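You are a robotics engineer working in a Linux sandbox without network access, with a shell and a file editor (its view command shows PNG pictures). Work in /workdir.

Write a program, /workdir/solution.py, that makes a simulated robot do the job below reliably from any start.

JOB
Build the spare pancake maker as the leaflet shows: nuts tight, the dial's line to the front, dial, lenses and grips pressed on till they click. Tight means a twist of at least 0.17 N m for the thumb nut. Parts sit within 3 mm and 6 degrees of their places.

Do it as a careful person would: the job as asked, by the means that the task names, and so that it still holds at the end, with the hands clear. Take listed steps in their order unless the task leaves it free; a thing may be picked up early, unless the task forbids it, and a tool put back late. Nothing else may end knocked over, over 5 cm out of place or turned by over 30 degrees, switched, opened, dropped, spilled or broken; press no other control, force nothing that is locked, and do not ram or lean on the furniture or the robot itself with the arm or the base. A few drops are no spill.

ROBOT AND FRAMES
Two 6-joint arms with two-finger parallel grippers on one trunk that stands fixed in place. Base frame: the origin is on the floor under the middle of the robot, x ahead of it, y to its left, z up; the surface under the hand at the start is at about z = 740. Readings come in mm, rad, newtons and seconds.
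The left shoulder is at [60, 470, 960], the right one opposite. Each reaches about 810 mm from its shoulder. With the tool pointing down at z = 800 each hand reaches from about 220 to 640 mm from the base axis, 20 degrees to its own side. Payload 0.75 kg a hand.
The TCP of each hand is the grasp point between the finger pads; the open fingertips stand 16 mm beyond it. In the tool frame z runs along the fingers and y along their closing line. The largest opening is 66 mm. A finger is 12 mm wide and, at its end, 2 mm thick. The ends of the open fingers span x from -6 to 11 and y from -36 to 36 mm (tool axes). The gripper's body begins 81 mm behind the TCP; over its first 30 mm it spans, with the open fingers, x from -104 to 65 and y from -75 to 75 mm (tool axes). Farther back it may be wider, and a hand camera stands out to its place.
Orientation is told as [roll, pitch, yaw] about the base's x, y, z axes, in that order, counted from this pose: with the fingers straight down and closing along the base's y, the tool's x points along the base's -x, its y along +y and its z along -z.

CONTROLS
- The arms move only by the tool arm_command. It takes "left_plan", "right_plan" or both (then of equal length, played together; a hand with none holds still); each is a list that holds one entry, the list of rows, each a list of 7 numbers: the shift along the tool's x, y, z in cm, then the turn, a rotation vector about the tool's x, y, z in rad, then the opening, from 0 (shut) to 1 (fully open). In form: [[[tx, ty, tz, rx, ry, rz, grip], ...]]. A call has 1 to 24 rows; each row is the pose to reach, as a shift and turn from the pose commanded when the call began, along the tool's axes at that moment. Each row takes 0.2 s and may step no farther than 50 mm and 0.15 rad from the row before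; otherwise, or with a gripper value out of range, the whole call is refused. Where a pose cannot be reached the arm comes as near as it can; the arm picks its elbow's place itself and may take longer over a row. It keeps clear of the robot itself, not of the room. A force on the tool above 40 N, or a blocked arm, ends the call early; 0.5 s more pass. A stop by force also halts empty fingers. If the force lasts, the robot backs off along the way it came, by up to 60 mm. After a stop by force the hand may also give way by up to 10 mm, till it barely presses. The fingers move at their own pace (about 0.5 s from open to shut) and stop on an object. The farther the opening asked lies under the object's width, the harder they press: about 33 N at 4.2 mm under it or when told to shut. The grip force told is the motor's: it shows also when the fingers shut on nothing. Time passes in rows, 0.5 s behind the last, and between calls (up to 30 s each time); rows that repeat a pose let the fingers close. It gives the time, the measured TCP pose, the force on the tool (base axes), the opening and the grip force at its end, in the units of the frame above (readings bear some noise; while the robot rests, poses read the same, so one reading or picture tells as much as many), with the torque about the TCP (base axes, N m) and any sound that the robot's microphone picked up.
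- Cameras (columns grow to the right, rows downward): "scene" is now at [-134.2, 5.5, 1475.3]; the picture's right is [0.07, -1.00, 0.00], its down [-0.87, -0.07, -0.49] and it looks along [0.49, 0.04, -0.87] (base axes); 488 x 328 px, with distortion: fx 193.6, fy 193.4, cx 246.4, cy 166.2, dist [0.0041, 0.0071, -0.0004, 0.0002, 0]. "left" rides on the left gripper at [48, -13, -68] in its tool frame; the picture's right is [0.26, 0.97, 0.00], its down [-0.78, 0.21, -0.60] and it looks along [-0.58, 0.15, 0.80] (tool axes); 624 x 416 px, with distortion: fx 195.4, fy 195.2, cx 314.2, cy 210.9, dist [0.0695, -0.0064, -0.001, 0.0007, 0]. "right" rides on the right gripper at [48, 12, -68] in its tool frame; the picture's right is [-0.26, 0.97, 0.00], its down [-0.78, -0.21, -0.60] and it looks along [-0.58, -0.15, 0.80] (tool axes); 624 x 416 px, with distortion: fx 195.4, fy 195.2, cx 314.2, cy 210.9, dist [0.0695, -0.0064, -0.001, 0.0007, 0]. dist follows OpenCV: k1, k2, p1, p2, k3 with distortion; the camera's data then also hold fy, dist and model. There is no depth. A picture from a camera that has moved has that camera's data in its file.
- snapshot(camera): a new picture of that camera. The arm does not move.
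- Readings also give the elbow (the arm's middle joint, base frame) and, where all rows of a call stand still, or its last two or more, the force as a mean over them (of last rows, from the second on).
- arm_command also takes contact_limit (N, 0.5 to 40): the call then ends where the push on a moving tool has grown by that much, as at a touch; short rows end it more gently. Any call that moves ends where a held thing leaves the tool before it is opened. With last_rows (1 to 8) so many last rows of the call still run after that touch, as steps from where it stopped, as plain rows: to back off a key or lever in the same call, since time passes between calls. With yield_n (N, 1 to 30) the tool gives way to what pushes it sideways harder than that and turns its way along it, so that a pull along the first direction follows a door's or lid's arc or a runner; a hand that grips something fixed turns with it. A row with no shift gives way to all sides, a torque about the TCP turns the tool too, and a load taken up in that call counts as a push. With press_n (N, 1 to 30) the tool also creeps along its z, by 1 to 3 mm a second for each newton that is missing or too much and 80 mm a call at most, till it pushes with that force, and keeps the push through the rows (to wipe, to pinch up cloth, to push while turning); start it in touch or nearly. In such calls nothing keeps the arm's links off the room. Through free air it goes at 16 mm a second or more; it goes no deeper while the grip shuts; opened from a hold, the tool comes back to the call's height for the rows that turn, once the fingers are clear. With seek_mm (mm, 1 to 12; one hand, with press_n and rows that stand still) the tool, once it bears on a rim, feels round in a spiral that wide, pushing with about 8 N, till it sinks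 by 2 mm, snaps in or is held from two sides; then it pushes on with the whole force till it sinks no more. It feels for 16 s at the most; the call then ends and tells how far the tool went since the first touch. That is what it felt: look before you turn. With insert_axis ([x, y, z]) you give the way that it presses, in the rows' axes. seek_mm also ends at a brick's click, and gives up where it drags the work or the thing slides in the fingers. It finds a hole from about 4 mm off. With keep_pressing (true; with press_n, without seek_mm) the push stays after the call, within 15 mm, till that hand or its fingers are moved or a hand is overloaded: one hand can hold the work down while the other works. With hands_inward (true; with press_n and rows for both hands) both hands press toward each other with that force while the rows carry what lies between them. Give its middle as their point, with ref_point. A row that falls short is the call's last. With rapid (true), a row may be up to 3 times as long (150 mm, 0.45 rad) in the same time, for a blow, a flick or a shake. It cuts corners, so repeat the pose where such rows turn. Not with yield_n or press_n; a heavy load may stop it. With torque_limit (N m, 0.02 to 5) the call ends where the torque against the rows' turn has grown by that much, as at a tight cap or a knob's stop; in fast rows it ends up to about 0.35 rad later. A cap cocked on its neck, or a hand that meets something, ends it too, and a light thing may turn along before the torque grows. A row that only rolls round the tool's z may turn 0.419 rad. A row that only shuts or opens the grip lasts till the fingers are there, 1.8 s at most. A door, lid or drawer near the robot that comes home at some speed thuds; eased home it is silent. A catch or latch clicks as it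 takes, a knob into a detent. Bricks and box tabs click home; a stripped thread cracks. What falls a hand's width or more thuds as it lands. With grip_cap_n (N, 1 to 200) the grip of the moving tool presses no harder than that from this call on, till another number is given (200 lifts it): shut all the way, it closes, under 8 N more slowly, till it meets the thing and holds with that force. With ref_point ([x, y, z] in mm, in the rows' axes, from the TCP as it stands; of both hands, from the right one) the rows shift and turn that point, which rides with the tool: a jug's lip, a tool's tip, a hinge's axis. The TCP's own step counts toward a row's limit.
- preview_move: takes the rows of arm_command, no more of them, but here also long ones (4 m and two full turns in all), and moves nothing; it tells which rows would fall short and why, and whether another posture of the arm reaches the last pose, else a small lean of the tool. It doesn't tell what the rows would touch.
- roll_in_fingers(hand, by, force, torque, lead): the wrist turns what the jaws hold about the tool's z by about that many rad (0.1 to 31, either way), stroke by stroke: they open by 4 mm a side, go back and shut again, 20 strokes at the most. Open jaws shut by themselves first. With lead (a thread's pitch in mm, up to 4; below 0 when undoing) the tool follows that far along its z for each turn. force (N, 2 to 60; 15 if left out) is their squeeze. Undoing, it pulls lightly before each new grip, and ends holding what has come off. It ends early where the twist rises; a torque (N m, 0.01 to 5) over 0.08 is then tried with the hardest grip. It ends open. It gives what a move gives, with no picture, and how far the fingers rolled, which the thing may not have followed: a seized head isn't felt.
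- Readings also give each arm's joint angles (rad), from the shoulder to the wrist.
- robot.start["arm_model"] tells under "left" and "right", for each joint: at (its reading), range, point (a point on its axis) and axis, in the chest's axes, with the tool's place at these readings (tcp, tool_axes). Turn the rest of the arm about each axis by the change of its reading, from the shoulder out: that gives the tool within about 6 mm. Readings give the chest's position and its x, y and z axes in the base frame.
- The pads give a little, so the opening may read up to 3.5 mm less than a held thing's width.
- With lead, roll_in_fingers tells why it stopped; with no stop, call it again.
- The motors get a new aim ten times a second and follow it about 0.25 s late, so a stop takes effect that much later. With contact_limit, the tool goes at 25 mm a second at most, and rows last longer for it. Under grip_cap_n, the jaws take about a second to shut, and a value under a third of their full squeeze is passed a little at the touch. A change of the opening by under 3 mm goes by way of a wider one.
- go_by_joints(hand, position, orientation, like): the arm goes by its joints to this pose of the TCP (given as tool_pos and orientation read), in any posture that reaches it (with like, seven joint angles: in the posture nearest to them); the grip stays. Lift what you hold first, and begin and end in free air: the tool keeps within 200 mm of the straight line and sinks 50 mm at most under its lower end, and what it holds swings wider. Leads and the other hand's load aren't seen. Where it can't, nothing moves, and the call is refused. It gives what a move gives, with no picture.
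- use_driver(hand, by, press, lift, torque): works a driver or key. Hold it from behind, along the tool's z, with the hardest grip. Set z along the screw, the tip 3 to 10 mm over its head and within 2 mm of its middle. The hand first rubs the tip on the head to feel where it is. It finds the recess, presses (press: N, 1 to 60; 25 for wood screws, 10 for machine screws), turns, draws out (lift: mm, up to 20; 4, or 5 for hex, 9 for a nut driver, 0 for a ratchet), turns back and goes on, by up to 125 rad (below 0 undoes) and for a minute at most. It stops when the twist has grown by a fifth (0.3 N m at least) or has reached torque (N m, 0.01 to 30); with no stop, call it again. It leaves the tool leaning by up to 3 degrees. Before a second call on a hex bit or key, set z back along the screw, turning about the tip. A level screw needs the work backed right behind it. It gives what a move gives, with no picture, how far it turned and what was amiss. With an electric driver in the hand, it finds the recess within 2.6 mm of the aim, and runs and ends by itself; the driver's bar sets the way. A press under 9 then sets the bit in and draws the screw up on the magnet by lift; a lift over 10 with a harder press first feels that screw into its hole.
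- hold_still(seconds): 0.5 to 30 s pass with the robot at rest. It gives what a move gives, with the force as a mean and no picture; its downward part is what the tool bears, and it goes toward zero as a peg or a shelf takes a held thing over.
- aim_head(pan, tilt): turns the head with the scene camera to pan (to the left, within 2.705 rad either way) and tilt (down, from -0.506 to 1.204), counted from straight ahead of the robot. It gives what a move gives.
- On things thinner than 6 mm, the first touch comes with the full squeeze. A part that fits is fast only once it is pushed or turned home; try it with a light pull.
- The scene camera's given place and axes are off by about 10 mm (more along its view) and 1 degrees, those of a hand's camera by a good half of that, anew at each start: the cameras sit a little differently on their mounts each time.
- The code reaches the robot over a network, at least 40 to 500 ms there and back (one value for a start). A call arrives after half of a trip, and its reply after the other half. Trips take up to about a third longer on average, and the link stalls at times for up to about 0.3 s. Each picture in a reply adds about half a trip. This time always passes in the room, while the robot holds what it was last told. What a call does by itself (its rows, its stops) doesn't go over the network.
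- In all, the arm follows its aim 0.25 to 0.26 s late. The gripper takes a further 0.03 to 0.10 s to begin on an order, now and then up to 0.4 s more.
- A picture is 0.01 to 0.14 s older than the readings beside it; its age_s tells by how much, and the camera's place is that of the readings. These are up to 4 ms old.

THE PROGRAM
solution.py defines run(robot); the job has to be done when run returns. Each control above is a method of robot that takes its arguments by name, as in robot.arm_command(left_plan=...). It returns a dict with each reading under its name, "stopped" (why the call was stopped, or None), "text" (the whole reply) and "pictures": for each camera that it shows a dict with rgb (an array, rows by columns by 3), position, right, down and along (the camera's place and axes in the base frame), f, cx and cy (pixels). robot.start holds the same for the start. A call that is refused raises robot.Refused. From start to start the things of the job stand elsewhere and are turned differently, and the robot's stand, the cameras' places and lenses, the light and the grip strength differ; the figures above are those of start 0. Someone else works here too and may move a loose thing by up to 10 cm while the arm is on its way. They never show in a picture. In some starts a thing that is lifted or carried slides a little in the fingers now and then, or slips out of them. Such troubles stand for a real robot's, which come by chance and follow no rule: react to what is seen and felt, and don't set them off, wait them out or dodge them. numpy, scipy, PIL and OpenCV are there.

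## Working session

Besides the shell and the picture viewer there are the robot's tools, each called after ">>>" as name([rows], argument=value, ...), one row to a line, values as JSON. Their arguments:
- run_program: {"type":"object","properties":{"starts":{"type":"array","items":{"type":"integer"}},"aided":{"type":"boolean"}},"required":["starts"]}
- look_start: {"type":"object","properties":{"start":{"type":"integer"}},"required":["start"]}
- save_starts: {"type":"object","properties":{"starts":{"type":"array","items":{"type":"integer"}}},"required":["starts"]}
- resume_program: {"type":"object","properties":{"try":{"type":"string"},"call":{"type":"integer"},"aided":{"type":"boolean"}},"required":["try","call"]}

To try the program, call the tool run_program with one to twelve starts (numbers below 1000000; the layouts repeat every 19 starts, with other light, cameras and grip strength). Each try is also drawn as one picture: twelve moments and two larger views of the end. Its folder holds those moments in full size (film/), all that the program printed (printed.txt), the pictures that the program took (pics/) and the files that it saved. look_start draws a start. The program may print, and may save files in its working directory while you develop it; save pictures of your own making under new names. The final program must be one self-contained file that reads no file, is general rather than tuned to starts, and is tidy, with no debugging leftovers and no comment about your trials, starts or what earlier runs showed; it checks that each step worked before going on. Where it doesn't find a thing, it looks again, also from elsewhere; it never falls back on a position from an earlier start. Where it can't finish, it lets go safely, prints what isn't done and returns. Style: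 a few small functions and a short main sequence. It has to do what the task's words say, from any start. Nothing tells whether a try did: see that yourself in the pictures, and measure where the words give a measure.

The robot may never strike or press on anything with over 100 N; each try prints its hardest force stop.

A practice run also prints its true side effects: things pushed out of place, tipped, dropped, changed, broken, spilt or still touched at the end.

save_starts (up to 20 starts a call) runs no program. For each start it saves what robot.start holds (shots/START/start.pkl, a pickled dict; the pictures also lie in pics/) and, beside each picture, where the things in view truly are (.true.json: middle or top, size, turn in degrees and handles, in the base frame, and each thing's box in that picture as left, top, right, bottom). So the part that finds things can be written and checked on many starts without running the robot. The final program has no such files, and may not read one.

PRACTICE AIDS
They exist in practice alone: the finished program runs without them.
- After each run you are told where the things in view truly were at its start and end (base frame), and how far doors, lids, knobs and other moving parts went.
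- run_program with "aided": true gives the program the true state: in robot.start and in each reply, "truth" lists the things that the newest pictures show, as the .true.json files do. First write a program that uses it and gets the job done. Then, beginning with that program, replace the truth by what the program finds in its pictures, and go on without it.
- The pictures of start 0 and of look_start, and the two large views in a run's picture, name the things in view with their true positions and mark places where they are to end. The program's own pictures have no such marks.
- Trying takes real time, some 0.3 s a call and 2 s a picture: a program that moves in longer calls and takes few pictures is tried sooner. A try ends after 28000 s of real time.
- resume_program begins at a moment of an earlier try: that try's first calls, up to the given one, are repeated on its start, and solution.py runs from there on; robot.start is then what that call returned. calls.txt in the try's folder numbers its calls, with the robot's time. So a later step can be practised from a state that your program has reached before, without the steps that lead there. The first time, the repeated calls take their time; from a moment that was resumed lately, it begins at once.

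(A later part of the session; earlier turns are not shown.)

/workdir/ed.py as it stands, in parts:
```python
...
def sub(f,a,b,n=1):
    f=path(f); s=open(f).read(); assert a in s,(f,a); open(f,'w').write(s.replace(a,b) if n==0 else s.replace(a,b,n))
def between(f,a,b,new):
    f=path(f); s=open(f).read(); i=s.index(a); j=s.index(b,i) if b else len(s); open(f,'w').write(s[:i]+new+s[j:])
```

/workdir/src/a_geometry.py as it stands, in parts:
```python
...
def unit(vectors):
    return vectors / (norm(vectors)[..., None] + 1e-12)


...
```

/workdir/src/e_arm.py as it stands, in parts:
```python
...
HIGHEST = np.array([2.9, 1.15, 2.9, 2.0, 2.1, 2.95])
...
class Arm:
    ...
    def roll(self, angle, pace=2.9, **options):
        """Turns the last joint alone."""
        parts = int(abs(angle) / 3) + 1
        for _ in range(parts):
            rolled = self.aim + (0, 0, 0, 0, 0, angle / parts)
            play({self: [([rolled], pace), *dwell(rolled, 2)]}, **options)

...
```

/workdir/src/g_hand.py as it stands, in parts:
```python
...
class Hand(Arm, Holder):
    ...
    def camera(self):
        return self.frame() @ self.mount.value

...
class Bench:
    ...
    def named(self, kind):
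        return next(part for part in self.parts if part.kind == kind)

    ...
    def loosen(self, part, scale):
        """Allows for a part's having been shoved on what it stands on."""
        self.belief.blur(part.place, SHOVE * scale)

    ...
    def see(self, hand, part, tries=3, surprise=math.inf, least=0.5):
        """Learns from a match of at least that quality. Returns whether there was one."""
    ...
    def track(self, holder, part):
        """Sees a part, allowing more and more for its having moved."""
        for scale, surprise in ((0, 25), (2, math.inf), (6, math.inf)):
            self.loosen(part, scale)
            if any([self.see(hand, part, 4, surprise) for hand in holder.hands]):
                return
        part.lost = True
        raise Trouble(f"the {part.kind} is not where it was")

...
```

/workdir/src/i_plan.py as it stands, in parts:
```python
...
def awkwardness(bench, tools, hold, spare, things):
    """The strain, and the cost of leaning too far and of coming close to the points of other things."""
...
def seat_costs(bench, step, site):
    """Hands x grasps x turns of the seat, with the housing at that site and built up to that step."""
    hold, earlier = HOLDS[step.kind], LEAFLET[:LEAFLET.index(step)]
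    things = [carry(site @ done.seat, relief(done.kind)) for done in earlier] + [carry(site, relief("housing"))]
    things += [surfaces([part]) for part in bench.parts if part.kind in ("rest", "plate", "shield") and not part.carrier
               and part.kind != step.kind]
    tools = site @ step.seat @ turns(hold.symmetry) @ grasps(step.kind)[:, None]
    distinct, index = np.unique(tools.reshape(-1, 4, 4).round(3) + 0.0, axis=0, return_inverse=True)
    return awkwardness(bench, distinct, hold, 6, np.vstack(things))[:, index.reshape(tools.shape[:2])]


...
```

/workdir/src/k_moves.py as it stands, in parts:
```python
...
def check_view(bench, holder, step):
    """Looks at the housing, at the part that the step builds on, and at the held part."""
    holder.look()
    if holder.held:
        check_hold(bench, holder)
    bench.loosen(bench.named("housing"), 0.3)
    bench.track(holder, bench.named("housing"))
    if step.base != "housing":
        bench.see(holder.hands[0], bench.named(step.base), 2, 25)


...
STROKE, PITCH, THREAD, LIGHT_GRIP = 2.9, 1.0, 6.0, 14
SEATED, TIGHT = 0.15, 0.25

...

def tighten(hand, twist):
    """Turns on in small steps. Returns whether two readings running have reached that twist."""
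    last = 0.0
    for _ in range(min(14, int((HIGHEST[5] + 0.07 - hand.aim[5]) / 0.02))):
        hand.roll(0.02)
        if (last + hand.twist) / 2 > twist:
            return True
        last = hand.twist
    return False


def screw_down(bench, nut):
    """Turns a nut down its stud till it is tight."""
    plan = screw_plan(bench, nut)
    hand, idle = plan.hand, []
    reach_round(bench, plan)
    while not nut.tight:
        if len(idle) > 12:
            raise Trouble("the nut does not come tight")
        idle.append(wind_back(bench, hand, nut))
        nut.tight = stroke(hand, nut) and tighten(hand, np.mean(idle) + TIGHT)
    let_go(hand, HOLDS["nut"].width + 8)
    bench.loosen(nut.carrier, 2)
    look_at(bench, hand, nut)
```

```bash
cd /workdir; cat src/m_main.py src/e_arm.py; cat build.sh
```

```text
# ---------------------------------------------------------------- the job

LOOKOUTS = [(375, 90, 1140, -0.26, 0.2), (490, 330, 1050, -0.26, 0.17), (330, 150, 1010, -0.26, 0.1),
            (330, 380, 1000, -0.1, 0.1), (450, 270, 960, -1.9, 0), (430, 250, 960, 1.3, 0)]
MORE_LOOKOUTS = [(450, 100, 980, -0.26, 0.2), (560, 400, 980, 0.3, 0.2), (400, 80, 940, -1.5, 0), (420, 480, 960, 1.3, 0),
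                 (540, 250, 950, -1.3, 0), (280, 60, 930, -0.3, 0), (400, 300, 930, -2.7, 0)]
ATTEMPTS = 10


def lookouts(bench, places):
    """Each hand with its poses for looking round. The places are (x, y, z, yaw, lean) for the left hand."""
    return [(hand, hand_pose(hand.side, (x, side * y, z), side * yaw) @ pose(rotation=about_y(-lean)))
            for hand, side in zip(bench.hands, (1, -1)) for x, y, z, yaw, lean in places]


def look_from(bench, hand, tool):
    hand.grip = 1.0
    travel(bench, hand, tool)
    hand.look()
    bench.see_fingers(hand)
    return scan(bench, hand)


def survey(bench):
    """Finds the parts and the table's outline, and learns how wrong the arms' readings are."""
    for hand in bench.hands:
        hand.jump(hand.posture(parking(hand)))
    bare = np.vstack([look_from(bench, *lookout).bare_table() for lookout in lookouts(bench, LOOKOUTS)])
    bench.table_edges = ConvexHull(np.vstack([bare[bare[:, 0] < 600], surfaces(bench.parts)])[:, :2]).equations
    for part in bench.parts:
        bench.loosen(part, 1.5 * (part.carrier is None))


def search(bench):
    """Looks for what is lost or missing, first from where its last known place shows best."""
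    lost = [part for part in bench.parts if part.lost]
    near = lost[0].frame()[:3, 3] if lost else np.array([450, 0, TABLE])
    for part in lost:
        if part.kind != "housing":
            bench.leave_rest(part)
            bench.forget(part)

    def remoteness(lookout):
        place = carry(inverse(lookout[1] @ lookout[0].mount.value), near)
        return norm(place) * (3 - 2 * unit(place)[2])
    for lookout in sorted(lookouts(bench, LOOKOUTS + MORE_LOOKOUTS), key=remoteness):
        if missing(bench):
            look_from(bench, *lookout)
    if missing(bench):
        raise Trouble("not found: " + ", ".join(missing(bench)))


def clear_for(bench, plan):
    """Moves the parts that are in a plan's way, each to where it can be taken from later."""
    site = plan.goal[-1] if plan.part.kind == "housing" else bench.named("housing").frame()
    for part in plan.blockers:
        step = [step for step in LEAFLET if step.kind == part.kind][::-1][bench.loose(part.kind)[::-1].index(part)]
        relay(bench, relay_plan(bench, part, seat_costs(bench, step, site).min(2), plan.area))
    return plan


def better_site(bench, steps):
    """A plan for moving the housing if that is needed now. The hot plate will cover the wall that it is moved by."""
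    housing = bench.named("housing")

    def needs(site):
        if steps[0].kind == "plate":
            return site_costs(bench, steps, site[None])[0] / 2
        return seat_costs(bench, steps[0], site).min()
    laden = any(part.carrier is housing and not part.step for part in bench.parts)
    if bench.loose("plate") and not laden and needs(housing.frame()) > 2.6:
        plan = drag_plan(bench, housing, lambda sites: site_costs(bench, steps, sites))
        if needs(housing.frame()) > needs(plan.goal[-1]) + 1.2:
            return plan


def advance(bench, steps):
    """Does what the first of the steps needs next. After some attempts, a more awkward way will do."""
    step, parts = steps[0], bench.loose(steps[0].kind)
    if bench.built_in(step):
        return screw_down(bench, bench.built_in(step))
    move = better_site(bench, steps)
    if move:
        return drag(bench, clear_for(bench, move))
    onward = seat_costs(bench, step, bench.named("housing").frame())
    if step.kind == "plate":
        plans = pair_plans(bench, parts[0], step, parts[0].frame(), pick_costs(bench, parts[0])[..., None] + onward)
    else:
        plans = [min((direct_plan(bench, part, step, onward) for part in parts), key=lambda plan: plan.cost)]
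    if max(plan.cost for plan in plans) < HARD + 2 * max(bench.attempts[step] - 3, 0):
        fit_part(bench, plans, step)
    elif step.kind == "plate":
        drag(bench, clear_for(bench, plate_drag_plan(bench, parts[0], step, onward)))
    else:
        plans = [relay_plan(bench, part, onward.min(2)) for part in parts]
        relay(bench, clear_for(bench, min(plans, key=lambda plan: plan.cost)))


def has_fallen(bench, part):
    """A part that has slipped out where it was lifted, or over its seat, is expected there. Any other is lost."""
    here, site = part.frame(), bench.named("housing").frame()
    places = [part.home] + [site @ step.seat for step in to_do(bench) if step.kind == part.kind]
    levels = [place[2, 3] for place in places if norm(place[:2, 3] - here[:2, 3]) < 15]
    fallen = upright(*here[:2, 3], max(levels, default=TABLE), yaw_of(here))
    bench.hand_over(part, under(bench, part), fallen, (3, 3, 2, 0.02, 0.02, 0.05))
    part.lost = not (levels and part.carrier)


def free_hands(bench):
    """Puts back what a failed step has left in the hands, and opens them."""
    for part in [part for part in bench.parts if isinstance(part.carrier, Holder)]:
        holder = part.carrier
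        holder.relax()
        empty = [hand for hand in holder.hands if hand.opening < 2]
        for hand in empty:
            hand.weight, hand.grip = 0.0, 0.6
        if len(empty) < len(holder.hands):
            holder.rise(25)
            put_down(bench, holder, part.home)
        else:
            has_fallen(bench, part)
            holder.held = None
    for hand in bench.hands:
        if hand.grip == 0:
            let_go(hand, max(hand.opening, 20) + 8)


def to_do(bench):
    return [step for step in LEAFLET if not bench.built_in(step) or step.finish == "screw" and not bench.built_in(step).tight]


def work(bench):
    """Gets the hands free and the parts known, and goes on with the leaflet."""
    if bench.table_edges is None:
        survey(bench)
    free_hands(bench)
    search(bench)
    advance(bench, to_do(bench))


def withdraw(bench):
    free_hands(bench)
    for hand in bench.hands:
        park(hand)


def succeeds(action, bench):
    try:
        action(bench)
    except (Trouble, bench.robot.Refused, ValueError, LookupError) as trouble:
        print("Setback:", trouble)
        for hand in bench.hands:
            hand.mishaps.append(hand.frame())
        return False
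    return True


def run(robot):
    bench = Bench(robot)
    while to_do(bench) and bench.attempts[to_do(bench)[0]] < ATTEMPTS:
        bench.attempts[to_do(bench)[0]] += 1
        succeeds(work, bench)
    any(succeeds(withdraw, bench) for _ in range(3))
    left = [step.kind for step in to_do(bench)]
    print("Not done: " + ", ".join(left) if left else "The pancake maker is built.")


# ---------------------------------------------------------------- the arm: kinematics and motion

SHOULDERS = {"left": np.array([60.0, 470.0, 960.0]), "right": np.array([60.0, -470.0, 960.0])}
UPPER_ARM, FOREARM, WRIST_TO_TOOL = np.array([60.0, 0.0, 300.0]), 299.7, 199.7
LOWEST = np.array([-2.9, -1.7, 0.42, -2.0, 0.35, -2.95])
HIGHEST = np.array([2.9, 1.15, 2.9, 2.0, 2.1, 2.95])
STIFFNESS = np.array([43, 265, 227, 10, 37, 10.4]) * 1000
SCATTER = np.array([3.0, 1.5, 3.0, 3.0, 3.0, 3.0]) / 1000
MIRROR = {"left": np.array([-1, 1, 1, -1, 1, -1]), "right": np.ones(6)}
DOWN = np.diag([-1.0, 1.0, -1.0])
FULL_OPENING = 66.0


def about_y(angle):
    return turn((0, angle, 0))


def about_z(angle):
    return turn((0, 0, angle))


def tool_pose(side, joints):
    upper = about_z(joints[0]) @ about_y(joints[1])
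    fore = upper @ about_y(joints[2])
    tool = fore @ about_z(joints[3]) @ about_y(joints[4]) @ about_z(joints[5])
    return pose(SHOULDERS[side] + upper @ UPPER_ARM + fore[:, 2] * FOREARM + tool[:, 2] * WRIST_TO_TOOL, tool)


def joint_angles(side, tools):
    """The elbow-up postures for one or many tool poses. Beyond the reach the elbow comes out straight."""
    wrist = tools[..., :3, 3] - tools[..., :3, 2] * WRIST_TO_TOOL - SHOULDERS[side]
    upper, crank = norm(UPPER_ARM), math.atan2(UPPER_ARM[0], UPPER_ARM[2])
    bend = np.arccos(np.clip((norm(wrist) ** 2 - upper ** 2 - FOREARM ** 2) / (2 * upper * FOREARM), -1, 1))
    swing = np.arctan2(wrist[..., 1], wrist[..., 0])
    lift = np.arctan2(norm(wrist[..., :2]), wrist[..., 2])
    lift -= np.arctan2(FOREARM * np.sin(bend), upper + FOREARM * np.cos(bend))
    across = np.stack([-np.sin(swing), np.cos(swing), 0 * swing], -1)
    along = np.sin(lift + bend)[..., None] * np.cross(across, UP) + np.cos(lift + bend)[..., None] * UP
    hand = np.stack([np.cross(across, along), across, along], -2) @ tools[..., :3, :3]
    return np.stack([swing, lift - crank, bend + crank, np.arctan2(hand[..., 1, 2], hand[..., 0, 2]),
                     np.arccos(np.clip(hand[..., 2, 2], -1, 1)), np.arctan2(hand[..., 2, 1], -hand[..., 2, 0])], -1)


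def jacobian(side, joints, point):
    """How a point of the tool shifts, and how the tool turns, with each joint; in the base's axes."""
    tool, moved = tool_pose(side, joints), [tool_pose(side, joints + step) for step in 1e-5 * np.eye(6)]
    return np.array([np.r_[carry(other, point) - carry(tool, point), turn_vector(other[:3, :3] @ tool[:3, :3].T)]
                     for other in moved]).T / 1e-5


def wrist_reach(joints):
    return 60 * math.cos(joints[1]) + 300 * math.sin(joints[1]) + 300 * math.sin(joints[1] + joints[2])


def own_sag(joints):
    """How far the command must lead each joint to bear the arm's weight."""
    return np.array([0, -4e-5 * wrist_reach(joints), -0.011 * math.sin(joints[1] + joints[2]), 0, 0, 0])


def friction(joints):
    """How far the command must lead each joint to move it."""
    return np.array([5.0, 3.5 + 0.019 * wrist_reach(joints), 6.0, 0.5, 1.0, 2.0]) / 1000


def hand_pose(side, place, yaw, lean=0.0):
    """Fingers down, turned by yaw, their tips leaning away from the shoulder."""
    outward = unit(np.r_[np.asarray(place, float)[:2] - SHOULDERS[side][:2], 0])
    return pose(place, turn(lean * np.cross(outward, UP)) @ about_z(yaw) @ DOWN)


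class Arm:
    """One arm in terms of its joint readings. The joints are soft, so each command leads its posture."""

    def __init__(self, robot, side):
        self.robot, self.side, self.grip, self.heard = robot, side, 1.0, ""
        self.note(robot.start)
        self.aim, self.aim_known, self.weight, self.weight_at = self.joints, False, 0.0, np.zeros(3)
        self.bias, self.bias_doubt = np.zeros(6), np.full(6, 0.005 ** 2)

    def note(self, reply):
        """Takes in a reply. The joint readings are coarse, so they are blended with the tool's pose."""
        self.opening, self.heard = reply[self.side + "_opening"], self.heard + reply["text"].partition("heard:")[2]
        self.twist = reply[self.side + "_wrist_torque"][2]
        joints = np.delete(reply[self.side + "_joint angles"], 2) * MIRROR[self.side]
        tool, slopes = tool_pose(self.side, joints), jacobian(self.side, joints, np.zeros(3))
        spin = Rotation.from_euler("xyz", reply[self.side + "_orientation"]).as_matrix() @ DOWN @ tool[:3, :3].T
        miss = np.r_[reply[self.side + "_tool_pos"] - tool[:3, 3], turn_vector(spin)]
        self.joints = joints + slopes.T @ np.linalg.solve(slopes @ slopes.T + np.diag([300 ** 2] * 3 + [4] * 3), miss)

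    def row(self, command):
        step = step_between(tool_pose(self.side, self.aim), tool_pose(self.side, command))
        return [*(step / (10, 10, 10, 1, 1, 1)).tolist(), self.grip]

    def jump(self, joints):
        """Goes to a command in free air. Afterwards the commanded pose is known, whatever it was before."""
        tool, like = tool_pose(self.side, joints), np.insert(joints * MIRROR[self.side], 2, 0.0)
        spin = Rotation.from_matrix(tool[:3, :3] @ DOWN).as_euler("xyz")
        self.note(self.robot.go_by_joints(hand=self.side, position=tool[:3, 3].tolist(), orientation=spin.tolist(),
                                          like=like.tolist()))
        self.aim, self.aim_known = joints, True

    def give(self, joints, force, point):
        """How far the command must lead the joints for a point of the tool to push with that force."""
        return jacobian(self.side, joints, point)[:3].T @ force / STIFFNESS

    def balanced(self, joints):
        """The command that holds a posture."""
        load = self.give(joints, UP * self.weight, self.weight_at) if self.weight else 0
        return joints + own_sag(joints) + self.bias + load

    def course(self, legs):
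        """The commands for legs, each a list of postures and a pace, and those for coming to rest."""
        course, last = [], self.joints
        for postures, pace in legs:
            commands = []
            for posture in postures:
                self.driven = np.abs(posture - last) > 0.0005
                lead = np.sign(posture - last) * friction(posture) * self.driven
                commands, last = commands + [self.balanced(last) + lead, self.balanced(posture) + lead], posture
            course += [(commands, pace), *dwell(commands[-1], 1)]
        self.bias_doubt += (0.01 * min(norm(last - self.joints), 0.5)) ** 2 + 0.0005 ** 2
        return course + [course[-1], ([self.balanced(last)], 1)]

    def learn_sag(self, wanted):
        gain = self.bias_doubt / (self.bias_doubt + SCATTER ** 2) * self.driven
        self.bias += gain * np.clip(wanted - self.joints, -0.02, 0.02)
        self.bias_doubt *= 1 - gain

    def press(self, force, point):
        """Pushes a point of the tool down for a moment."""
        lead = self.give(self.joints, -UP * force, point)
        pushed = self.balanced(self.joints) + lead + np.tanh(lead / 0.001) * friction(self.joints)
        play({self: [([pushed], 0.15), *dwell(pushed, 2)]})

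    def roll(self, angle, pace=2.9, **options):
        """Turns the last joint alone."""
        parts = int(abs(angle) / 3) + 1
        for _ in range(parts):
            rolled = self.aim + (0, 0, 0, 0, 0, angle / parts)
            play({self: [([rolled], pace), *dwell(rolled, 2)]}, **options)

    def shut(self, force=200):
        self.grip = 0.0
        play({self: dwell(self.aim, 4)}, grip_cap_n=force)


def dwell(command, rows):
    return [([command], 1)] * rows


def resampled(points, count, clock=None):
    clock = range(len(points)) if clock is None else clock
    return list(np.transpose([np.interp(np.linspace(0, clock[-1], count), clock, column) for column in np.transpose(points)]))


def rows_needed(side, commands):
    """How many rows each step between commands takes at full pace."""
    tools = [tool_pose(side, joints) for joints in commands]
    steps = np.array([step_between(a, b) for a, b in zip(tools, tools[1:])])
    return np.maximum(norm(steps[:, :3]) / 44, norm(steps[:, 3:]) / 0.135) + 1e-6


def play(courses, **options):
    """Plays each arm's course, a list of legs with their commands and pace, so that the arms keep in step."""
    commands = {arm: [arm.aim] for arm in courses}
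    for legs in zip(*courses.values()):
        fine = {arm: resampled([commands[arm][-1], *np.clip(corners, LOWEST - 0.07, HIGHEST + 0.07)], 4 * len(corners) + 1)
                for arm, (corners, _) in zip(courses, legs)}
        clock = np.r_[0, np.cumsum(np.max([rows_needed(arm.side, own) for arm, own in fine.items()], 0)) / legs[0][1]]
        for arm, own in fine.items():
            commands[arm] += resampled(own, int(clock[-1]) + 2, clock)[1:]
    for first in range(1, len(next(iter(commands.values()))), 24):
        plans = {arm.side + "_plan": [[arm.row(command) for command in own[first:first + 24]]] for arm, own in commands.items()}
        reply = next(iter(commands)).robot.arm_command(**plans, **options)
        halt = reply["stopped"] or ("out of reach" in reply["text"] and "out of reach")
        for arm, own in commands.items():
            arm.note(reply)
            arm.aim, arm.aim_known = (arm.joints, False) if halt else (own[:first + 24][-1], arm.aim_known)
        if halt:
            raise Halt(f"an arm halted: {halt}")


#!/bin/bash
# usage: build.sh [extra dev file]
cd /workdir; cat src/[a-y]_*.py "$@" > solution.py; python -m py_compile solution.py
```

```bash
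cd /workdir; cat ed.py; cat nut.sh; ./nut.sh 027 57 | tail -40; cat x/e11.py
```

```text
def path(f): return f if '/' in f else 'src/'+f+('' if f.endswith('.py') else '.py')
def sub(f,a,b,n=1):
    f=path(f); s=open(f).read(); assert a in s,(f,a); open(f,'w').write(s.replace(a,b) if n==0 else s.replace(a,b,n))
def between(f,a,b,new):
    f=path(f); s=open(f).read(); i=s.index(a); j=s.index(b,i) if b else len(s); open(f,'w').write(s[:i]+new+s[j:])
#!/bin/bash
# nut.sh RUN START : compact screw trace
python - "$1" "$2" <<'P'
import re,sys
out=''
for l in open(f'runs/{sys.argv[1]}_start{sys.argv[2]}/trace.txt'):
    m=re.search(r'roll (\S+) q6=(\S+) twist=(\S+) defl=(\S+) (\S+)',l)
    if m:
        if float(m[1])>0: out+=f" {m[2]}:{m[3]}"+(f"/{m[4]}" if float(m[1])<.1 else '')
        continue
    m=re.search(r'(NUT|FINAL screw) (\w+) (.*) est (.*) housing (.*)',l)
    if m:
        n=re.findall(r'-?\d+\.?\d*',m[3]); h=re.findall(r'-?\d+\.?\d*',m[5]); e=re.findall(r'-?\d+\.?\d*',m[4])
        out+=f"\n{l.split(']')[0].split()[0][1:]} {m[1][:1]}{m[2][:1]} z{n[2] if n else '?'}/{e[2]} a{n[3] if n else '?'} H{h[0]},{h[1]},{h[3] if len(h)>3 else ''}|"
    if out and 'left the tool' in l and '<' in l: out+=' LEFT'
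    if out and 'torque grew' in l: out+=' TQ'
    if out and 'TROUBLE' in l: out+=' !!'+l.split('TROUBLE')[1][:30]
    if 'crack' in l: out+=' CRACK'
print(out)
P

577 NF z53./53. a-82 H396.7,59.8,-142| 2.89:0.06
588 NF z53./52.1 a-40 H396.7,59.8,-142| 2.89:0.09
597 NF z52./51.2 a3 H396.1,62.1,-141| 2.90:0.07
606 NF z51./50.3 a48 H396.7,63.8,-142| 2.89:0.12
618 NF z50./49.3 a95 H398.7,66.8,-142| 2.90:0.06
628 NF z50./48.4 a140 H397.7,68.8,-142| 2.90:0.09
641 NF z49./47.5 a180 H395.6,71.5,-140| 2.90:0.05
654 NF z48./47. a-151 H393.4,73.2,-138| TQ 2.74:-0.24 2.74:0.19/0.19 2.75:0.36/0.28 2.78:0.35/0.22
668 FT z47./47. a-128 H391.8,75.6,-137|
709 NF z53./52.8 a99 H391.8,75.6,-137| 2.89:0.09
719 NF z52./52.1 a139 H390.4,73.2,-138| 2.89:0.12
731 NF z51./51.2 a-175 H388.,70.8,-139| 2.89:0.08
741 NF z50./50.2 a-129 H386.6,69.5,-140| 2.89:0.10
753 NF z49./49.3 a-83 H386.6,68.5,-140| 2.89:0.10
764 NF z49./48.4 a-37 H385.1,66.1,-141| 2.89:0.07
778 NF z48./47.5 a7 H382.7,64.8,-142| TQ 2.52:-0.17 2.52:0.16/0.19 2.54:0.31/0.23 2.55:0.32/0.28
792 FT z47./47. a78 H378.8,62.1,-144|
859 NT z47./47. a78 H378.8,62.1,-144| -2.87:0.31/0.19 -2.83:0.36/0.19 -2.80:0.46/0.28 -2.75:0.31/0.15 -2.72:0.44/0.27 -2.67:0.43/0.20 -2.63:0.44/0.18 -2.59:0.39/0.16 -2.55:0.35/0.18 -2.51:0.38/0.15 -2.46:0.33/0.14 -2.43:0.32/0.19 -2.38:0.25/0.07 -2.34:0.29/0.09 -2.30:0.20/0.09 -2.26:0.15/0.07 -2.22:0.13/0.09 -2.17:0.05/0.04 -2.14:0.10/0.11 -2.09:0.03/0.03 -2.05:-0.01/0.03 -2.02:0.21/0.08 -1.98:0.26/0.09 -1.95:0.36/0.16 -1.91:0.45/0.16
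895 NT z47./47. a66 H378.8,62.1,-144|

def tweak(spy,G):
    if START not in (57,63,69): return
    wd=G['withdraw']; done=[]
    def wd2(b):
        if not to_do(b) and not done:
            done.append(1); nut=b.built_in(LEAFLET[13]); plan=screw_plan(b,nut); hand=plan.hand; spy.say('OVERTEST')
            reach_round(b,plan); wind_back(b,hand,nut); hand.shut()
            for k in range(25): hand.roll(0.04)
            let_go(hand,32); look_at(b,hand,nut); wind_back(b,hand,nut); hand.rise(40)
        wd(b)
    G['withdraw']=wd2
```

```bash
cd /workdir; cat > p7.py <<'E'
from ed import *
sub('g_hand','''        for scale, surprise in ((0, 25), (2, math.inf), (6, math.inf)):
            self.loosen(part, scale)
            if any([self.see(hand, part, 4, surprise) for hand in holder.hands]):''','''        for scale, surprise, least in ((0, 25, 0.38), (2, math.inf, 0.44), (6, math.inf, 0.5)):
            self.loosen(part, scale)
            if any([self.see(hand, part, 4, surprise, least) for hand in holder.hands]):''')
sub('k_moves','''        bench.see(holder.hands[0], bench.named(step.base), 2, 25)''','''        bench.see(holder.hands[0], bench.named(step.base), 2, 25, 0.42)''')
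sub('i_plan','''    return awkwardness(bench, distinct, hold, 6, np.vstack(things))[:, index.reshape(tools.shape[:2])]''',
'''    costs = awkwardness(bench, distinct, hold, 6, np.vstack(things))
    if step.kind in ("nut", "grip"):
        costs += 1.5 * np.minimum(distinct[:, :3, 0] @ unit(site[:3, :2] @ -step.seat[:2, 3]), 0) ** 2
    return costs[:, index.reshape(tools.shape[:2])]''')
sub('i_plan','''    """Hands x grasps x turns of the seat, with the housing at that site and built up to that step."""''',
'''    """Hands x grasps x turns of the seat, with the housing at that site and built up to that step.
    At the hot plate's rim, the fingers should not hide the housing from the camera."""''')
between('k_moves','def tighten(','def screw_down(','''def tighten(hand, idle):
    """Turns on in small steps till the twist is firm. Returns whether the nut is tight, which it also is where the
    fingers have rolled over its flats at a somewhat lower twist."""
    twists = [0.0]
    while len(twists) <= 30 and hand.aim[5] < HIGHEST[5] + 0.04:
        hand.roll(0.03)
        twists.append(hand.twist - idle)
        if np.mean(twists[-2:]) > FIRM:
            return True
    return len(twists) > 30 and np.convolve(twists, (0.5, 0.5)).max() > TIGHT


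''')
sub('k_moves','SEATED, TIGHT = 0.15, 0.25','SEATED, TIGHT, FIRM = 0.15, 0.25, 0.33')
sub('k_moves','tighten(hand, np.mean(idle) + TIGHT)','tighten(hand, np.mean(idle))')
E
python p7.py; grep -n "tighten\|TIGHT" x/lib.py mock.py | head; cat src/j_find.py
```

```text
# ---------------------------------------------------------------- finding the parts by their colours

CELL = 2.5
FLOOR = np.stack(np.meshgrid(np.arange(150, 800, CELL), np.arange(-700, 700, CELL), TABLE, indexing="ij"), -1)[:, :, 0]
LARGEST_FIRST = ["housing", "plate", "shield", "element", "cover", "thermostat", "insulator", "grip", "dial", "fuse",
                 "nut", "red lens", "green lens"]


def tones(rgb):
    """Brightness, red against blue, and green against both."""
    red, green, blue = np.moveaxis(np.log(np.asarray(rgb, np.float32) + 8), -1, 0)
    return np.stack([(red + green + blue) / 3, red - blue, green - (red + blue) / 2], -1)


def contrast(seen):
    return np.nan_to_num((seen - tones(BLUE)) / (0.4, 0.15, 0.15)).astype(np.float32)


def likeness(seen, colours):
    wanted = tones(np.nan_to_num(colours, nan=180))
    vivid = norm(wanted[..., 1:] - tones(BLUE)[1:])[..., None]
    return np.exp(-0.5 * (((seen - wanted) / ((0.45, 0.07, 0.06) + vivid * (0, 0.22, 0.2))) ** 2).sum(-1))


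class Sight:
    """A hand's last picture in tones, corrected so that the table has its own, to be read at points in the room."""

    def __init__(self, hand):
        self.hand, self.view, self.image = hand, hand.view, tones(hand.view.rgb)
        if hand.cast is None:
            seen = self.at(FLOOR[50:-50:3, 100:-100:3]).reshape(-1, 3)
            seen = seen[seen[:, 1] <= np.nanmedian(seen[:, 1])]
            hand.cast = np.median(seen, 0) - tones(BLUE)
        self.image -= hand.cast

    def at(self, points):
        """The tones where the points show; not a number where they do not."""
        points = carry(inverse(self.hand.camera()), points)
        return np.where(self.view.shows(points)[..., None], self.view.colours(self.view.project(points), self.image), np.nan)

    def candidates(self, kind, level):
        """Places at that height over the table that show about the right patch of colour, the best first."""
        colour, height, kernel = patch_of(kind)
        places = FLOOR + UP * level
        score = cv2.filter2D(np.nan_to_num(likeness(self.at(places + UP * height), colour)), -1, kernel)
        peaks = (score >= cv2.dilate(score, np.ones((len(kernel) // 2,) * 2))) & (score > 0.2)
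        return places[peaks][np.argsort(-score[peaks])]

    def best_pose(self, kind, frame, slack, count, company=()):
        """Draws a part, with the (kind, pose in its frame) in its company, turned in so many ways, and shifts each
        drawing over the picture by up to slack cells. Returns how much contrast the best one explains, and its pose."""
        eye, cell = self.hand.camera()[:3, 3], (radius_of(kind) + height_of(kind) / 2 + 6) / 28
        span = np.arange(-28 - slack, 29 + slack) * cell
        points = np.stack(np.meshgrid(span, span, height_of(kind) / 2, indexing="ij"), -1)[:, :, 0] + frame[:3, 3]
        seen, rays = contrast(self.at(points)), points[slack:slack + 57, slack:slack + 57].reshape(-1, 3) - eye
        blur, results = norm(frame[:3, 3] - eye) / self.view.focal[0] / cell, []
        for turned in frame @ turns(count)[:max(count // HOLDS[kind].symmetry, 1)]:
            bodies = [(MODELS[kind], turned)] + [(MODELS[name], turned @ place) for name, place in company]
            colour = np.nan_to_num(first_hit(bodies, eye, rays)[1], nan=180).reshape(57, 57, 3)
            drawn = contrast(tones(cv2.GaussianBlur(colour, (0, 0), blur)))
            gains = 2 * cv2.matchTemplate(seen, drawn, cv2.TM_CCORR) - (drawn ** 2).sum()
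            x, y = np.unravel_index(gains.argmax(), gains.shape)
            near = cv2.dilate(norm(drawn), np.ones((9, 9))) > 0.5
            share = gains.max() / ((seen[x:x + 57, y:y + 57][near] ** 2).sum() + 1)
            results.append((gains.max(), share, shifted(turned, (cell * (x - slack), cell * (y - slack), 0))))
        return max(results, key=lambda result: result[0])[1:]

    def shows(self, kind, frame):
        """The share of a part that would show, if it is near enough to be made out."""
        points = carry(inverse(self.hand.camera()) @ frame, relief(kind)[::3])
        return self.view.shows(points).mean() * (norm(points.mean(0)) < 400 + 2.5 * radius_of(kind))

    def bare_table(self):
        """Points on the table where nothing stands."""
        blue = (likeness(self.at(FLOOR), BLUE) > 0.5) & (norm(FLOOR - self.hand.camera()[:3, 3]) < 500)
        return FLOOR[cv2.morphologyEx(blue.astype(np.uint8), cv2.MORPH_OPEN, np.ones((9, 9))) > 0]


def company_of(bench, part):
    return [(other.kind, other.place.value) for other in bench.parts if other.carrier is part]


@functools.cache
def patch_of(kind):
    """A part's main colour, how high that lies, and a filter that answers to it however the part is turned."""
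    points = relief(kind)
    colours = np.nan_to_num(first_hit([(MODELS[kind], np.eye(4))], 1e5 * UP, points - 1e5 * UP)[1], nan=180)
    colour = np.median(colours, 0)
    points = points[(colours == colour).all(1)]
    rings = np.arange(0, 1.1 * np.percentile(norm(points[:, :2]), 80) + 14, CELL)
    share = np.minimum(np.histogram(norm(points[:, :2]), rings)[0] * 4 / (math.pi * np.diff(rings ** 2)), 1)
    radius = np.hypot(*np.meshgrid(*[np.r_[-rings[:0:-1], rings]] * 2))
    kernel = np.interp(radius, rings[1:] - CELL / 2, share)
    centred = (kernel - kernel[radius <= rings[-1]].mean()) * (radius <= rings[-1])
    return colour, np.median(points[:, 2]), centred / (centred * kernel).sum()


def missing(bench):
    wanted = Counter(["housing"] + [step.kind for step in LEAFLET])
    return wanted - Counter(part.kind for part in bench.parts if not part.lost)


def orient(bench, sight, part):
    """Checks how a part is turned, which its edges alone do not settle."""
    angle = yaw_of(sight.best_pose(part.kind, part.frame(), 0, 48, company_of(bench, part))[1]) - yaw_of(part.frame())
    if abs(wrap(angle, 2 * math.pi / HOLDS[part.kind].symmetry)) > 0.14:
        before = bench.match(sight.hand, part)[1].quality
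        bench.spin(part, angle)
        if bench.match(sight.hand, part)[1].quality < before:
            bench.spin(part, -angle)
        bench.see(sight.hand, part)


def confirm(bench, hand, part, frame):
    """Takes a part to be at a pose where its colours show. Returns whether its edges show there too."""
    bench.hand_over(part, None, frame, (100, 100, 0.3, 0.002, 0.002, 0.1))
    prediction = bench.predict(hand, part)
    line_of_sight = unit(inverse(prediction[0])[:3, 3])
    across = (np.eye(3) - np.outer(line_of_sight, line_of_sight)) / (2 + radius_of(part.kind) / 15) ** 2
    bench.belief.learn(prediction, Fit(prediction[0], np.pad(across, (0, 3)), 0, 0))
    return bench.see(hand, part, 5)


def adopt(bench, sight, kind, frame, company):
    """Takes on a new part if it can be confirmed."""
    part = bench.add(kind, frame, np.zeros(6))
    for name, place in company:
        bench.add(name, place, np.zeros(6)).carrier = part
    if not under(bench, part) and confirm(bench, sight.hand, part, frame):
        orient(bench, sight, part)
    else:
        bench.forget(part)


def discover(bench, sight, kind, level=0.0, company=()):
    """Looks for parts of a kind where the known parts do not explain the picture."""
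    eye, found = sight.hand.camera()[:3, 3], []

    def explained(place):
        rays = place + [(*polar(radius_of(kind) / 2, angle), patch_of(kind)[1]) for angle in range(0, 360, 45)] - eye
        known = [(MODELS[part.kind], part.frame()) for part in bench.parts if (part.kind, kind) != ("rest", "element")]
        return (first_hit(known, eye, rays)[2] > 0).mean() > 0.3
    for place in sight.candidates(kind, level):
        if len(found) < 5 and sight.shows(kind, pose(place)) > 0.6 and not explained(place):
            found.append(sight.best_pose(kind, pose(place), 8, 24, company))
    for score, frame in sorted(found, key=lambda pair: -pair[0]):
        if score > 0.3 and missing(bench)[kind] and sight.shows(kind, frame) > 0.85 and not explained(frame[:3, 3]):
            adopt(bench, sight, kind, frame, company)


def discover_element(bench, sight, kind):
    """The element lies on its rest at first. Once it has left that, it may also lie on the table."""
    level, taken = height_of("rest"), bench.loose("rest")
    discover(bench, sight, kind, level, [] if taken else [("rest", pose(-UP * level))])
    if taken and missing(bench)[kind]:
        discover(bench, sight, kind)


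def find_again(bench, sight, housing):
    """Looks for the housing, with all that is built into it, round where it was."""
    before = housing.frame()
    score, frame = sight.best_pose("housing", before, 16, 48, company_of(bench, housing))
    if score > 0.3 and sight.shows("housing", frame) > 0.6 and not confirm(bench, sight.hand, housing, frame):
        bench.hand_over(housing, None, before, 20 * SHOVE)


def scan(bench, hand):
    """Matches the known parts to the hand's last picture, and looks in it for those that are missing.
    What was taken for a small part on the table, but belongs to a big one, is forgotten."""
    sight = Sight(hand)
    for kind in LARGEST_FIRST:
        for part in bench.loose(kind):
            if part.lost:
                find_again(bench, sight, part)
            elif sight.shows(kind, part.frame()) > 0.5:
                bench.see(hand, part, 4, 40)
    for kind in LARGEST_FIRST * (not any(part.lost for part in bench.parts)):
        for part in bench.loose(kind):
            if not part.carrier and under(bench, part):
                bench.forget(part)
        if missing(bench)[kind]:
            (discover_element if kind == "element" else discover)(bench, sight, kind)
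    return sight
```

```bash
cd /workdir; cat src/a_geometry.py src/b_solids.py src/c_parts.py
```

```text
"""Builds the spare pancake maker in the leaflet's order.

The joints read some degrees wrong, so every grasp and every fit is steered by the hand's camera: the edges of
simple solid models of the parts are matched to the picture. Lengths are in mm, angles in rad, poses are 4 x 4.
"""
import contextlib
import functools
import itertools
import math
from collections import Counter
from dataclasses import dataclass

import cv2
import numpy as np
from scipy.spatial import ConvexHull, cKDTree
from scipy.spatial.distance import cdist
from scipy.spatial.transform import Rotation

TABLE = 740.0
UP = np.array([0.0, 0.0, 1.0])


class Trouble(Exception):
    """A step did not work."""


class Halt(Trouble):
    """A move was stopped before its end."""


# ---------------------------------------------------------------- poses

def turn(vector):
    return cv2.Rodrigues(np.asarray(vector, float))[0]


def turn_vector(rotation):
    return Rotation.from_matrix(rotation[:3, :3]).as_rotvec()


def pose(place=(0, 0, 0), rotation=np.eye(3)):
    result = np.eye(4)
    result[:3, :3], result[:3, 3] = rotation, place
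    return result


def upright(x, y, z=TABLE, yaw=0.0):
    return pose((x, y, z), turn((0, 0, yaw)))


def inverse(frame):
    return pose(-frame[:3, :3].T @ frame[:3, 3], frame[:3, :3].T)


def carry(frame, points):
    return np.asarray(points, float) @ frame[:3, :3].T + frame[:3, 3]


def carry_all(frames, points):
    return np.einsum("...ij,pj->...pi", frames[..., :3, :3], points) + frames[..., None, :3, 3]


def nudged(frame, step):
    """The frame shifted by step[:3] and turned by step[3:], along its own axes."""
    return frame @ pose(step[:3], turn(step[3:]))


def step_between(first, second):
    relative = inverse(first) @ second
    return np.r_[relative[:3, 3], turn_vector(relative)]


def between(start, end, count):
    return np.array([nudged(start, step_between(start, end) * share) for share in np.linspace(0, 1, count)])


def adjoint(frame):
    """Turns small steps along the axes of a frame into steps along the axes that the frame is given in."""
    rotation = frame[:3, :3]
    return np.block([[rotation, np.cross(frame[:3, 3], rotation.T).T], [0 * rotation, rotation]])


def shifted(frame, shift):
    return pose(frame[:3, 3] + shift, frame[:3, :3])


def yaw_of(frame):
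    return math.atan2(frame[1, 0], frame[0, 0])


def tilt_of(frame):
    return math.acos(min(abs(frame[2, 2]), 1.0))


def wrap(angle, period=2 * math.pi):
    return (angle + period / 2) % period - period / 2


def norm(vectors):
    return np.linalg.norm(vectors, axis=-1)


def unit(vectors):
    return vectors / (norm(vectors)[..., None] + 1e-12)


def polar(radius, degrees):
    return radius * math.cos(math.radians(degrees)), radius * math.sin(math.radians(degrees))


# ---------------------------------------------------------------- solids: their edges, and where rays enter them

PAINT = 0.02


def spaced(length):
    count = int(np.clip(round(length / 2.0), 3, 150))
    return (np.arange(count)[:, None] + 0.5) / count


def line(start, end):
    start, end = np.asarray(start, float), np.asarray(end, float)
    share = spaced(norm(end - start))
    return np.c_[start + share * (end - start), np.tile(unit(end - start), (len(share), 1))]


def circle(centre, radius, z):
    angle = 2 * math.pi * spaced(max(2 * math.pi * radius, 32))
    return np.c_[centre + radius * np.c_[np.cos(angle), np.sin(angle)], 0 * angle + z,
                 -np.sin(angle), np.cos(angle), 0 * angle]


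def within_radius(offset, rays, radius):
    """The stretch of each ray that lies within the radius of an axis; offset and rays are square to that axis."""
    a, b = (rays ** 2).sum(-1) + 1e-12, (rays * offset).sum(-1)
    square = b * b - a * ((offset ** 2).sum(-1) - radius ** 2)
    root = np.sqrt(np.maximum(square, 0))
    return np.where(square > 0, (-b - root) / a, np.inf), (-b + root) / a


def within_heights(eye, rays, low, high):
    ends = (np.array([[low], [high]]) - eye[2]) / (rays[:, 2] + 1e-12)
    return ends.min(0), ends.max(0)


class Round:
    """An upright cylinder or tube. One with no height is a painted disc; a smooth one shows only its outline."""

    def __init__(self, colour, radius, low, high, at=(0, 0), bore=0.0, smooth=False):
        self.colour, self.radius, self.low, self.high, self.bore = colour, radius, low, max(high, low + PAINT), bore
        self.at, self.smooth = np.array(at, float), smooth

    def edges(self, eye):
        result = [circle(self.at, radius, self.high) for radius in (self.radius, self.bore) if radius]
        if self.high - self.low > 1:
            result.append(circle(self.at, self.radius, self.low))
            away = eye[:2] - self.at
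            spread = math.degrees(math.acos(min(self.radius / norm(away), 1)))
            for side in (-spread, spread):
                foot = self.at + polar(self.radius + 0.02, math.degrees(math.atan2(away[1], away[0])) + side)
                result.append(line((*foot, self.low), (*foot, self.high)))
        return np.vstack(result)

    def enter(self, eye, rays):
        top, bottom = within_heights(eye, rays, self.low, self.high)
        near, far = within_radius(eye[:2] - self.at, rays[:, :2], self.radius)
        depth = np.maximum(top, near)
        if self.bore:
            inside, wall = within_radius(eye[:2] - self.at, rays[:, :2], self.bore)
            depth = np.where((inside < depth) & (depth < wall), wall, depth)
        return np.where((depth < np.minimum(bottom, far)) & (depth > 0), depth, np.inf), depth == top


class Prism:
    """An upright convex prism, its corners counter-clockwise. One with no height is a painted patch."""
    smooth = False

    def __init__(self, colour, corners, low, high):
        self.colour, self.corners, self.low, self.high = colour, np.array(corners, float), low, max(high, low + PAINT)

    def edges(self, eye):
        result = []
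        for a, b in zip(self.corners, np.roll(self.corners, -1, 0)):
            result.append(line((*a, self.high), (*b, self.high)))
            if self.high - self.low > 1:
                result += [line((*a, self.low), (*b, self.low)), line((*a, self.low), (*a, self.high))]
        return np.vstack(result)

    def enter(self, eye, rays):
        top, bottom = within_heights(eye, rays, self.low, self.high)
        outward = (np.roll(self.corners, -1, 0) - self.corners)[:, ::-1] * (1, -1)
        rate = rays[:, :2] @ outward.T + 1e-12
        crossing = ((self.corners - eye[:2]) * outward).sum(1) / rate
        depth = np.maximum(top, np.where(rate < 0, crossing, -np.inf).max(1))
        leave = np.minimum(bottom, np.where(rate > 0, crossing, np.inf).min(1))
        return np.where((depth < leave) & (depth > 0), depth, np.inf), depth == top


class Rod:
    """A bent round rod along a level path."""
    smooth = False

    def __init__(self, colour, radius, path, z):
        self.colour, self.radius, self.path = colour, radius, np.array([(*point, z) for point in path], float)

    def edges(self, eye):
        axis = np.vstack([line(a, b) for a, b in zip(self.path, self.path[1:])])
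        side = unit(np.cross(axis[:, 3:], eye - axis[:, :3])) * (self.radius + 0.05)
        return np.vstack([np.c_[axis[:, :3] + sign * side, axis[:, 3:]] for sign in (-1, 1)])

    def enter(self, eye, rays):
        along, length = unit(np.diff(self.path, axis=0)), norm(np.diff(self.path, axis=0))
        offset = eye - self.path[:-1]
        start, rate = (offset * along).sum(1), rays @ along.T
        depth = within_radius(offset - start[:, None] * along, rays[:, None] - rate[..., None] * along, self.radius)[0]
        reach = start + rate * np.minimum(depth, 1e6)
        depth = np.where((reach > -0.5) & (reach < length + 0.5) & (depth > 0), depth, np.inf).min(1)
        return depth, np.ones(len(rays), bool)


class Blade:
    """A fan of triangles round its first corner. Only the edges between the given corners count as its outline."""
    smooth = False

    def __init__(self, colour, corners, outline):
        self.colour, self.corners, self.outline = colour, np.array(corners, float), outline

    def edges(self, eye):
        return np.vstack([line(self.corners[a], self.corners[b]) for a, b in self.outline])

    def enter(self, eye, rays):
        depth = np.full(len(rays), np.inf)
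        for b, c in zip(self.corners[1:], self.corners[2:]):
            shares = rays @ np.linalg.inv(np.array([self.corners[0], b, c]) - eye)
            depth = np.minimum(depth, np.where((shares > 0).all(1), 1 / (shares.sum(1) + 1e-12), np.inf))
        return depth, np.ones(len(rays), bool)


class Placed:
    """A solid that stands at a pose."""

    def __init__(self, solid, frame):
        self.solid, self.frame, self.colour, self.smooth = solid, frame, solid.colour, solid.smooth

    def edges(self, eye):
        edges = self.solid.edges(carry(inverse(self.frame), eye))
        return np.c_[carry(self.frame, edges[:, :3]), edges[:, 3:] @ self.frame[:3, :3].T]

    def enter(self, eye, rays):
        return self.solid.enter(carry(inverse(self.frame), eye), rays @ self.frame[:3, :3])


def box(colour, width, depth, low, high, at=(0, 0)):
    return Prism(colour, np.array([(-1, -1), (1, -1), (1, 1), (-1, 1)]) * (width / 2, depth / 2) + at, low, high)


def cap(colour, radius, height, bevel):
    """A cylinder with a rounded upper edge."""
    return [Round(colour, radius - bevel * inward, 0, height - bevel * down, smooth=True)
            for inward, down in ((0, 0.8), (0.3, 0.28), (0.8, 0))]


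def frame_of_bars(colour, width, depth, wall, low, high, at):
    """Four bars round an opening of that width and depth."""
    x, y = at
    return ([box(colour, width + 2 * wall, wall, low, high, (x, y + s * (depth + wall) / 2)) for s in (-1, 1)]
            + [box(colour, wall, depth, low, high, (x + s * (width + wall) / 2, y)) for s in (-1, 1)])


def first_hit(bodies, eye, rays):
    """How far along each ray the first of the (solids, pose) bodies lies, its colour there, and a number per face."""
    depth, colour = np.full(len(rays), np.inf), np.tile(np.array(BLUE, float), (len(rays), 1))
    face = np.zeros(len(rays), int)
    for number, (solids, frame) in enumerate(bodies):
        local_eye, local_rays = carry(inverse(frame), eye), rays @ frame[:3, :3]
        for index, solid in enumerate(solids):
            entry, on_top = solid.enter(local_eye, local_rays)
            nearer = np.flatnonzero(entry < depth)
            depth[nearer] = entry[nearer]
            face[nearer] = 1000 * number + 1 + (0 if solid.smooth else 1 + 2 * index + on_top[nearer])
            colour[nearer] = np.where(on_top[nearer], 1.0, 0.6)[:, None] * solid.colour
    return depth, colour, face

# ---------------------------------------------------------------- the parts; x to the right, y to the back, z up

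BLUE, CREAM, WHITE, BLACK, DARK = (118, 135, 154), (205, 202, 187), (220, 219, 215), (45, 45, 45), (66, 64, 63)
YELLOW, BROWN, TEAL, RED, GREEN = (200, 167, 62), (111, 85, 70), (69, 125, 130), (182, 57, 53), (56, 154, 81)
DIM_CREAM, DIM_BLUE, METAL = (168, 165, 152), (75, 86, 98), (np.nan,) * 3
SIDES = (-1, 1)
PINS = [polar(45, angle) for angle in (90, 210, 330)]
STUDS = [polar(108, angle) for angle in (225, 45)]
PEGS = [(-113.4, 0), (113.4, 0)]
PANEL, FUSE, LAMP = -126.0, -34.0, 36.0

WEDGE = [(5.95, 0, 16), (-3.85, -0.4, 15), (-29.65, 6.6, -57), (16.05, 21.5, -34)]
KNUCKLE = [(x, y, z) for y in (3, 24) for x, z in ((16, -34), (23.5, -43), (27.5, -54), (26, -66), (-27, -57), (-27, -85))]


def on_finger(points, side, opening):
    return (np.array(points) + (0, opening / 2, 0)) * (1, side, 1)


def ear(degrees, outline):
    corners = [(radius, -half) for radius, half in outline] + [(radius, half) for radius, half in outline[::-1]]
    return Prism(DARK, np.array(corners) @ turn((0, 0, math.radians(degrees)))[:2, :2].T, 0, 4.8)


def element_path():
    half = [(11, -75), (11, -63), (18.2, -54.9)] + [polar(57.8, angle) for angle in np.linspace(-66.4, 90, 12)]
    return half + [(-x, y) for x, y in half[-2::-1]]


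MODELS = {
    "fingers": [Blade(BLACK, on_finger(WEDGE, s, 65.9), ((0, 1), (1, 2), (0, 3))) for s in SIDES],
    "housing": [Round(CREAM, 95.1, 4, 42.1, bore=91), Round(DIM_CREAM, 91, 4, 10),
                box(CREAM, 114.4, 79, 8, 10, (0, -119.3)),
                *frame_of_bars(CREAM, 107.1, 54.8, 3.25, 10, 14.9, (0, PANEL)),
                *frame_of_bars(BLACK, 35.25, 25.2, 3, 10, 14.8, (0, PANEL)),
                *frame_of_bars(BLACK, 15.25, 27.2, 3, 10, 14.8, (FUSE, PANEL)),
                *[Round(CREAM, 14.5, 3.2, 42.1, at) for at in STUDS], *[Round(METAL, 2.9, 42.1, 57, at) for at in STUDS],
                *[Round(METAL, 3.4, 10, 30.7, at) for at in PINS],
                box(CREAM, 41.2, 11.7, 10, 31, (0, -81.9)), box(CREAM, 6.2, 11.7, 31, 40.1, (0, -81.9)),
                *[box(YELLOW, 8, 11.7, 31, 31, (11 * s, -81.9)) for s in SIDES]],
    "fuse": [box(YELLOW, 13.45, 25, 0.2, 16), *[box(METAL, 8.2, 4.2, 16, 16.1, (0, 8 * s)) for s in SIDES]],
    "thermostat": [box(BROWN, 33.4, 22.4, -0.4, 20.3), box(WHITE, 30.35, 5.4, 20.3, 20.3, (0, -8.4)),
                   Round(METAL, 2.7, 20.3, 38.8), *[box(YELLOW, 5.8, 6.6, 13.3, 14.3, (9 * s, 15.2)) for s in SIDES]],
    "cover": [box(TEAL, 105.7, 53.6, 0, 28), Round(BLACK, 4.65, 28, 28),
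              *[Round(colour, radius, 28, top, (LAMP * s, 0)) for s, colour in zip(SIDES, (RED, GREEN))
                for radius, top in ((11, 28), (3.4, 37.8))],
              *[Round(WHITE, radius, 28, 28, polar(20.55, angle))
                for angle, radius in ((270, 1), (200, 1.5), (130, 2), (60, 2.5))]],
    "green lens": [Round(GREEN, 7.75, 0.3, 14, smooth=True)],
    "red lens": [Round(RED, 7.75, 0.3, 14, smooth=True)],
    "dial": [*cap(BLACK, 14.5, 14.9, 1.95), box(WHITE, 3.45, 13.1, 16.15, 16.15, (0, -7.25))],
    "shield": [Round(METAL, 72.3, 0, 11.3, bore=70.6), Round(METAL, 70.6, 0, 2.3), Round(METAL, 12.75, 2.3, 24),
               *[Round(DIM_BLUE, 4.3, 2.3, 2.3, at) for at in PINS]],
    "insulator": [Round(WHITE, 17, 0, 17.8), Round(WHITE, 7.5, 17.8, 27), Round(BLACK, 3.9, 27, 27)],
    "element": [Rod(DARK, 3.9, element_path(), 4), *[Rod(YELLOW, 3.9, [(11 * s, -75), (11 * s, -87)], 4) for s in SIDES]],
    "plate": [Round(DARK, 95, 0, 9, bore=92), Round(DARK, 92, 0, 5),
              *[ear(angle, ((90, 18.5), (122, 11.8), (125.7, 5))) for angle in (0, 180)],
              *[ear(angle, ((90, 16.6), (116, 11), (121, 4.9))) for angle in (45, 225)],
              *[Round(METAL, 5.35, 4.8, 31, at) for at in PEGS], *[Round(METAL, 4.2, 4.8, 4.8, at) for at in STUDS]],
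    "nut": [Round(METAL, 12.15, 4.6, 15.1), Round(BLACK, 3.15, 15.1, 15.1)],
    "grip": cap(TEAL, 13, 34, 4),
    "rest": [box(METAL, 76, 128, 0, 3), *[box(METAL, 7, 128, 3, 20, (34.5 * s, 0)) for s in SIDES]],
}
```

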